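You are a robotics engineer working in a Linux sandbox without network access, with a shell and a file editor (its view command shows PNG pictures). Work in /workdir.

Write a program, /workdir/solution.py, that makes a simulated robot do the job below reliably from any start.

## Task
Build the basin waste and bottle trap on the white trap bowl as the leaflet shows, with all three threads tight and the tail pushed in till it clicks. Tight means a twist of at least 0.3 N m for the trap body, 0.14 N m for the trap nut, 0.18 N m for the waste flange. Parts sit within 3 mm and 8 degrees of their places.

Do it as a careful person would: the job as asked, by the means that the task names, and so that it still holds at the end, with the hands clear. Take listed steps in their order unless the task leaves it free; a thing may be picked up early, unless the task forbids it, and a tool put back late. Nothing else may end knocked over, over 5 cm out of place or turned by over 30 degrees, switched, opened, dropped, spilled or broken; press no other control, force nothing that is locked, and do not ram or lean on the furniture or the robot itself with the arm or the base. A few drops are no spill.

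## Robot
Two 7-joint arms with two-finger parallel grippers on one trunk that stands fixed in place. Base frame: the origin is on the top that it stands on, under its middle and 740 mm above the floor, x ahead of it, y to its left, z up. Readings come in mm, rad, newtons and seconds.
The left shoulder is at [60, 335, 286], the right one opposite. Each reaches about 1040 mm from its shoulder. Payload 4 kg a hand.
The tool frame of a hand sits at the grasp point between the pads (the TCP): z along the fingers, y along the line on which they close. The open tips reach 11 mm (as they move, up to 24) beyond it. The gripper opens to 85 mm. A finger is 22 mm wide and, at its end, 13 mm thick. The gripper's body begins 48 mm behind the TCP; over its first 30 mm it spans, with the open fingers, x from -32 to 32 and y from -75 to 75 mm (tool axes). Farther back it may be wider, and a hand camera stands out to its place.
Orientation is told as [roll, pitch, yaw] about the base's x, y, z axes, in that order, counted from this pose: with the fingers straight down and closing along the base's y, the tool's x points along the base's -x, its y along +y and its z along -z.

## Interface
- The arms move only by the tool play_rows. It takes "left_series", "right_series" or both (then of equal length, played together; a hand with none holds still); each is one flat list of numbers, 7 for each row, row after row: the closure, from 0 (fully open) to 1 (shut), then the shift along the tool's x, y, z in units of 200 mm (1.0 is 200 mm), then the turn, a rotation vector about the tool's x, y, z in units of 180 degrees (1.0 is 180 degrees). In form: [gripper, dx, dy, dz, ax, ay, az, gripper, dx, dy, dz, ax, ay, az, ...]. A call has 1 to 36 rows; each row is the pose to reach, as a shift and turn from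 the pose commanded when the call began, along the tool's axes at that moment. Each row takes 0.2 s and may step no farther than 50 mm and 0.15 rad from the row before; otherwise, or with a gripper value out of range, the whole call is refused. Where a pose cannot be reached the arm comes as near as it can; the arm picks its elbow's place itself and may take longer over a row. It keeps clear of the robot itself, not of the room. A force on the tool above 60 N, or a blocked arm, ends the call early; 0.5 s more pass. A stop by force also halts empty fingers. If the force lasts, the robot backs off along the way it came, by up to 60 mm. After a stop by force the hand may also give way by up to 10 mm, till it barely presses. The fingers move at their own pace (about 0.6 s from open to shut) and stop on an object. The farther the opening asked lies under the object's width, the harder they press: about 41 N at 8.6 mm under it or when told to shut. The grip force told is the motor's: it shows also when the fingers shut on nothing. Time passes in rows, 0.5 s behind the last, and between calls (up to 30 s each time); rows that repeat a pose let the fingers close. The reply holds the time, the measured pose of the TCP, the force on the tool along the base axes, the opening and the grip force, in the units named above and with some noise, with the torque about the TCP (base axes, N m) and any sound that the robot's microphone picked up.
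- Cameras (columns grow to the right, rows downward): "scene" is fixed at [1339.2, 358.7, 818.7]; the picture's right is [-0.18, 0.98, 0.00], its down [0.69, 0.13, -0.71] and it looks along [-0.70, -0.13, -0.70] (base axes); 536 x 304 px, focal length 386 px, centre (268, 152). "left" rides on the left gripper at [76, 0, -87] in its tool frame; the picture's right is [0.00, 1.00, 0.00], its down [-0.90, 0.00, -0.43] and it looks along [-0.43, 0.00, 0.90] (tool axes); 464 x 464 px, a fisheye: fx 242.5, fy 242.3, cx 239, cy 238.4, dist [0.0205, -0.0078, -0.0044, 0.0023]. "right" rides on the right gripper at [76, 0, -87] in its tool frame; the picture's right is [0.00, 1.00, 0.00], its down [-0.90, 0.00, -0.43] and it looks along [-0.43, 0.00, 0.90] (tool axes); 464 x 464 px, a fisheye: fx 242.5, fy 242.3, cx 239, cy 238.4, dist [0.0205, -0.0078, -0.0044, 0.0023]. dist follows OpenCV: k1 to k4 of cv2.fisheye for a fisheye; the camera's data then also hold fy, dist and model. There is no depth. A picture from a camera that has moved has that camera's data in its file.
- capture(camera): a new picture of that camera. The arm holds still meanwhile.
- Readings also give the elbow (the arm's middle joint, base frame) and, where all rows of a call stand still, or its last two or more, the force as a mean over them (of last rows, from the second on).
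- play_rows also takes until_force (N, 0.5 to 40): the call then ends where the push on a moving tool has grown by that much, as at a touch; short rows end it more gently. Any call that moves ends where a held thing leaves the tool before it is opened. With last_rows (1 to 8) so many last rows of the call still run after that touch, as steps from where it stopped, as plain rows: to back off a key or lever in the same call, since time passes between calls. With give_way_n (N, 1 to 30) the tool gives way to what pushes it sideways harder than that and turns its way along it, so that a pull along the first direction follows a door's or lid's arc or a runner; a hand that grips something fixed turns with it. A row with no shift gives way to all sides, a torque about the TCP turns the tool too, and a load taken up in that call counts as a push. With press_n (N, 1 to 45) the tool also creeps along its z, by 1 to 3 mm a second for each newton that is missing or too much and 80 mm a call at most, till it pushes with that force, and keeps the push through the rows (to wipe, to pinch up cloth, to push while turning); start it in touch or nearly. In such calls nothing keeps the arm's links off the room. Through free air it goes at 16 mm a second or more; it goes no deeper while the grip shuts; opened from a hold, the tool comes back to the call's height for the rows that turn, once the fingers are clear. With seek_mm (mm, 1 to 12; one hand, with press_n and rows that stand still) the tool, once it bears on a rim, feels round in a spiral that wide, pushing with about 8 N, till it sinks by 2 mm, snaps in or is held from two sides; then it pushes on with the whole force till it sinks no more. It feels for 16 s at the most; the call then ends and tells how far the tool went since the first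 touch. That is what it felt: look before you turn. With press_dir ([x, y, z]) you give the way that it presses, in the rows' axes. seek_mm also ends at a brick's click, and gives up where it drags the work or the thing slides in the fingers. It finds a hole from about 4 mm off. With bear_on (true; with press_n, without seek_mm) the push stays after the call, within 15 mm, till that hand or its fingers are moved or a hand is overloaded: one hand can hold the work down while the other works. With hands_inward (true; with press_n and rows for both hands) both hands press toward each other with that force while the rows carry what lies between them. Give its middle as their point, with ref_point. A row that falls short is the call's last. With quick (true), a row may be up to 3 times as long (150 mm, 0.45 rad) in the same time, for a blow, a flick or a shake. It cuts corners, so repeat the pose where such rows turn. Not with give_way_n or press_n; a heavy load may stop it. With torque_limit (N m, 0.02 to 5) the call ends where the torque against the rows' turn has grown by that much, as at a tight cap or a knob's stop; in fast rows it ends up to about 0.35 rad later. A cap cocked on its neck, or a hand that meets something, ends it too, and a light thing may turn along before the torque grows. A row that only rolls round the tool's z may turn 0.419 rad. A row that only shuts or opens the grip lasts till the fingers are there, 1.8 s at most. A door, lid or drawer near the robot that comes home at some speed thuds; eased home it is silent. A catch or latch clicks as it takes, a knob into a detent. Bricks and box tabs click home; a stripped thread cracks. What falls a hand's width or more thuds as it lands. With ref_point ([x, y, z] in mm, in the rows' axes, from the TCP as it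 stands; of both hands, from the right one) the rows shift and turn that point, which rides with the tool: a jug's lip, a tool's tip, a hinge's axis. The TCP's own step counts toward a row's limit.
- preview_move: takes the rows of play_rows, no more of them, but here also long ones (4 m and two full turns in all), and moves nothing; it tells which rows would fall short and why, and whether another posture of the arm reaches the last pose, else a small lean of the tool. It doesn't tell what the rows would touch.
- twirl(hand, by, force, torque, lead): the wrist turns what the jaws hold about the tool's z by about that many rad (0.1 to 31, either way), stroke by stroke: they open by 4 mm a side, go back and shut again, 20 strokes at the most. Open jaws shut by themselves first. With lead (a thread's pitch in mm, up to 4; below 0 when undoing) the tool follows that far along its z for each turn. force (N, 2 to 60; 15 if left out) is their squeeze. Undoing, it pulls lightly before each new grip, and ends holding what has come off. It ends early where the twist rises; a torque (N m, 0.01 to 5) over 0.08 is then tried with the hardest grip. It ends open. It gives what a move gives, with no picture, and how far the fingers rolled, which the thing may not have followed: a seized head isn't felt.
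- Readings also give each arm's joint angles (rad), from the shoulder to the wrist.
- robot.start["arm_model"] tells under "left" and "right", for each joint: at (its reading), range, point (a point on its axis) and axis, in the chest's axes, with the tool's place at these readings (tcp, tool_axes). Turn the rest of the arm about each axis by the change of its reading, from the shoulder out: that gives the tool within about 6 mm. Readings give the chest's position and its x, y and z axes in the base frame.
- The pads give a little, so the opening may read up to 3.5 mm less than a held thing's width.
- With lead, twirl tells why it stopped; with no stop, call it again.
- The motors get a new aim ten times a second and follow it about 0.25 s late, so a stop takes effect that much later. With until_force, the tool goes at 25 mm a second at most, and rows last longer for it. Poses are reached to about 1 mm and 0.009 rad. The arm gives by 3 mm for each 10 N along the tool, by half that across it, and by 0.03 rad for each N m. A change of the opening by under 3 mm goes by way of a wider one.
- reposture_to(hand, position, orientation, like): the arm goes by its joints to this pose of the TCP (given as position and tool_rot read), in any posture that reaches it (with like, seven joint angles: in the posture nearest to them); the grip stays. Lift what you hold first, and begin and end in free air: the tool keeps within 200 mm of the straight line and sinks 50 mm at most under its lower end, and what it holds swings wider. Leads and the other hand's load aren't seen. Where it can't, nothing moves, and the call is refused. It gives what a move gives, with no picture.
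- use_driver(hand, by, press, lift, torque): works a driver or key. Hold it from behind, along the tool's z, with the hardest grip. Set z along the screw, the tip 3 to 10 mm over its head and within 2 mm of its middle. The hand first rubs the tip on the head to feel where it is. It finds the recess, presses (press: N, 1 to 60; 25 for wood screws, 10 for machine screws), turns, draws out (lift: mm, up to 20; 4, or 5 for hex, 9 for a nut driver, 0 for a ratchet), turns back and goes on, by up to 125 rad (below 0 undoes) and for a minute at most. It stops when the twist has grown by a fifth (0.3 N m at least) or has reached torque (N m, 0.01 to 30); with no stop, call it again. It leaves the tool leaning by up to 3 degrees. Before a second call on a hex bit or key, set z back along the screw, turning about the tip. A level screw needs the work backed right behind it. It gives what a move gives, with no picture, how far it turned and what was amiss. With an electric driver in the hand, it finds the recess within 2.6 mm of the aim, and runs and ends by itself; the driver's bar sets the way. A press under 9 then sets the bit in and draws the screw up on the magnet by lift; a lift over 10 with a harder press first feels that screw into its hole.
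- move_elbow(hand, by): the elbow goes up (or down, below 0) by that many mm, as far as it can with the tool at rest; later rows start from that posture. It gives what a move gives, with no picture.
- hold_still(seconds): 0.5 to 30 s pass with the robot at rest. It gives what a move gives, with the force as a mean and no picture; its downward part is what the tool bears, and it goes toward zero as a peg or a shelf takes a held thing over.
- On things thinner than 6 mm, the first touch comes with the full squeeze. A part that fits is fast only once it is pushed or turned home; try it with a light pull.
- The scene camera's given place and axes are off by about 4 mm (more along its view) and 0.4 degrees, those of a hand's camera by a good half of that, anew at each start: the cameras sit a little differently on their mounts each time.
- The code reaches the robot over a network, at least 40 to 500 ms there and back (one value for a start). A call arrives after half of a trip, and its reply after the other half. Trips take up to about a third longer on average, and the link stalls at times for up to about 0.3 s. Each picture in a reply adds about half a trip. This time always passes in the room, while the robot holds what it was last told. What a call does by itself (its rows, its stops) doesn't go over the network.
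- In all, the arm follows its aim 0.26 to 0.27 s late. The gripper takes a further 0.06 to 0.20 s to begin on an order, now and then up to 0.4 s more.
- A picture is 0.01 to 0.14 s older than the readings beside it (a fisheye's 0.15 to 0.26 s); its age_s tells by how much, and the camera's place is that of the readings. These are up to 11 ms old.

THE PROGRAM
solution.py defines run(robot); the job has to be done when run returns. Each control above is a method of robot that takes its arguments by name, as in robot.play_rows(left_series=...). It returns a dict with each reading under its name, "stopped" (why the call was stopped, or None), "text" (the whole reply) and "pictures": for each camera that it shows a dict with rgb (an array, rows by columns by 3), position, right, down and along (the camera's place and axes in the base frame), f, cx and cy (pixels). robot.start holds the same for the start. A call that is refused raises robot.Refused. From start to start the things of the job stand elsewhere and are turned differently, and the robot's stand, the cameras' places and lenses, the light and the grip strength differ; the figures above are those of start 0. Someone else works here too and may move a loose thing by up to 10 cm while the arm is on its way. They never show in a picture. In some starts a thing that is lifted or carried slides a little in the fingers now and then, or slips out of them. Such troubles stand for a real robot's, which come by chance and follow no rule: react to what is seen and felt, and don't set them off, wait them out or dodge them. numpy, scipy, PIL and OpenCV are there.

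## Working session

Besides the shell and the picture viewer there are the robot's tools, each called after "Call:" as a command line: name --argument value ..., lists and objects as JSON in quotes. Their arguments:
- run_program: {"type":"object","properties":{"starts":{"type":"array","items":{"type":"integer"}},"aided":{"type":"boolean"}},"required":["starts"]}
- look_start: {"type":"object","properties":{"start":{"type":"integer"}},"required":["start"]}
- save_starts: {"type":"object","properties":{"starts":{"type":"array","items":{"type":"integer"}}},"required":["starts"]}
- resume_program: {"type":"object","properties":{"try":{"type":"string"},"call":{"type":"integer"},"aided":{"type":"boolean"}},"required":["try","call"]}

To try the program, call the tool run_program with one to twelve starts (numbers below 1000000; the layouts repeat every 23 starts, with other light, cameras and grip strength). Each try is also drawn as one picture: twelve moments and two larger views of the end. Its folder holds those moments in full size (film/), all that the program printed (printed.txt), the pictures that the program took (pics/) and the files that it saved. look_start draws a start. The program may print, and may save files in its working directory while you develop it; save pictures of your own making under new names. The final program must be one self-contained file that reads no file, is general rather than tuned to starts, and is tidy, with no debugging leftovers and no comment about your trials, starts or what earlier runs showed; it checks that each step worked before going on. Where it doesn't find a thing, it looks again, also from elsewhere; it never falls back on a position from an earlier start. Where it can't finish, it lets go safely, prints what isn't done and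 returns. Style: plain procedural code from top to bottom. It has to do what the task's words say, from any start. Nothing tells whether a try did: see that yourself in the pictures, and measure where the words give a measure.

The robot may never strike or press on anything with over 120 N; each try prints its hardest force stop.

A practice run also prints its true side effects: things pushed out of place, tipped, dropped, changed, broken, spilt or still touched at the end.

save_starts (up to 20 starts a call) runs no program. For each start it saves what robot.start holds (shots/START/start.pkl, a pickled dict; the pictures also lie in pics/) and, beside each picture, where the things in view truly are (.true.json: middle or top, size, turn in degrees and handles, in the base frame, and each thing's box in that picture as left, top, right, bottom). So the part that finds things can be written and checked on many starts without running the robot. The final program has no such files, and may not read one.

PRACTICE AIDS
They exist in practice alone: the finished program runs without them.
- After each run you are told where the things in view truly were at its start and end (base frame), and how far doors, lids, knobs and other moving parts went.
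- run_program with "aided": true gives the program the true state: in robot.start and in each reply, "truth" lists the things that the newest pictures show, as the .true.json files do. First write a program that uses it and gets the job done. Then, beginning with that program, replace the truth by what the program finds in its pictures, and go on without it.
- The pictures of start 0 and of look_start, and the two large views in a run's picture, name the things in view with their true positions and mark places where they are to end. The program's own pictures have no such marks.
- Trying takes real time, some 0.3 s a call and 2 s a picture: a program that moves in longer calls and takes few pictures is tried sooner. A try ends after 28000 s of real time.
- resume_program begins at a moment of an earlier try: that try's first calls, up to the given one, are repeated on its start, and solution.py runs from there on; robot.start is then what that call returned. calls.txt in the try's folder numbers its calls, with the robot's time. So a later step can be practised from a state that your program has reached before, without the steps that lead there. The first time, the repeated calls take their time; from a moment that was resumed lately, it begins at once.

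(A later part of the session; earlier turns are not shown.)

View /workdir/w/a.png

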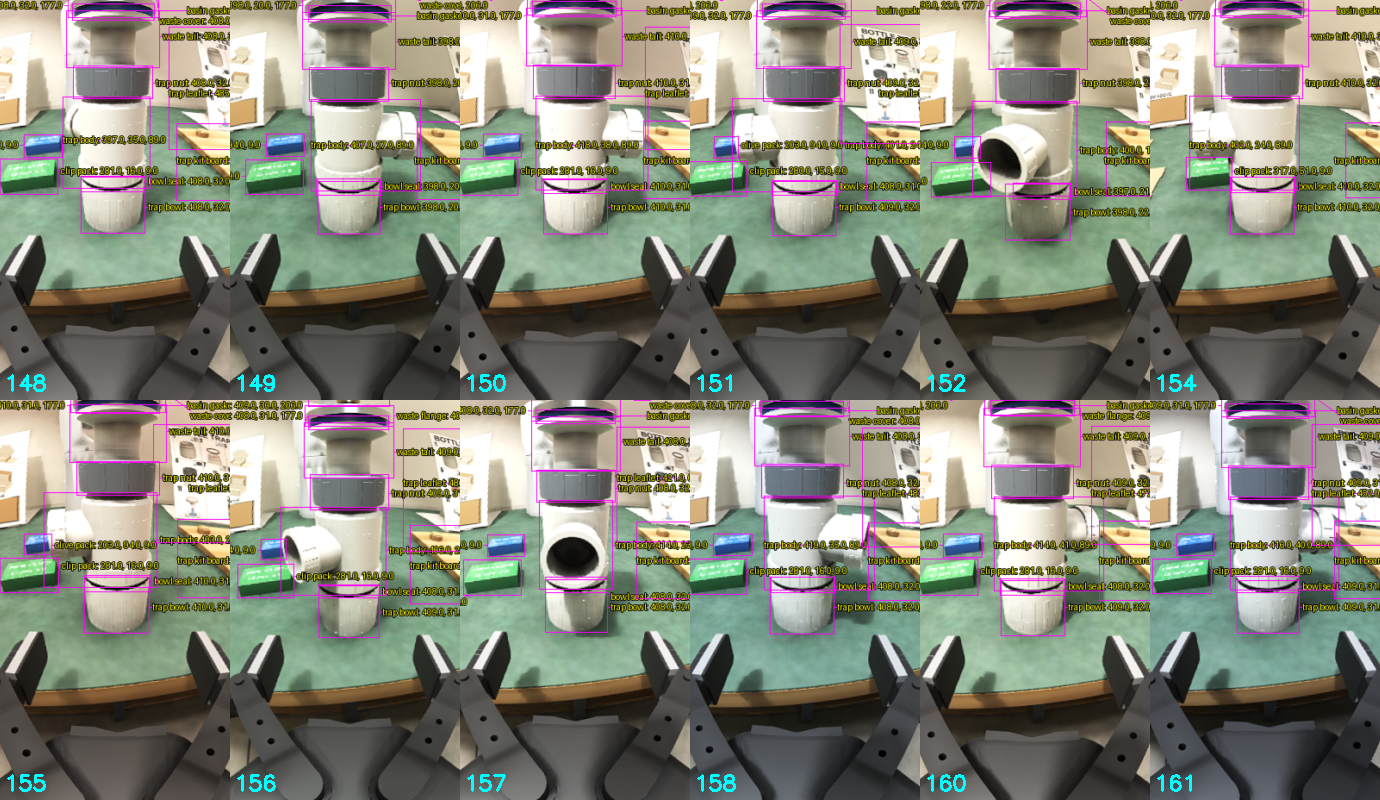

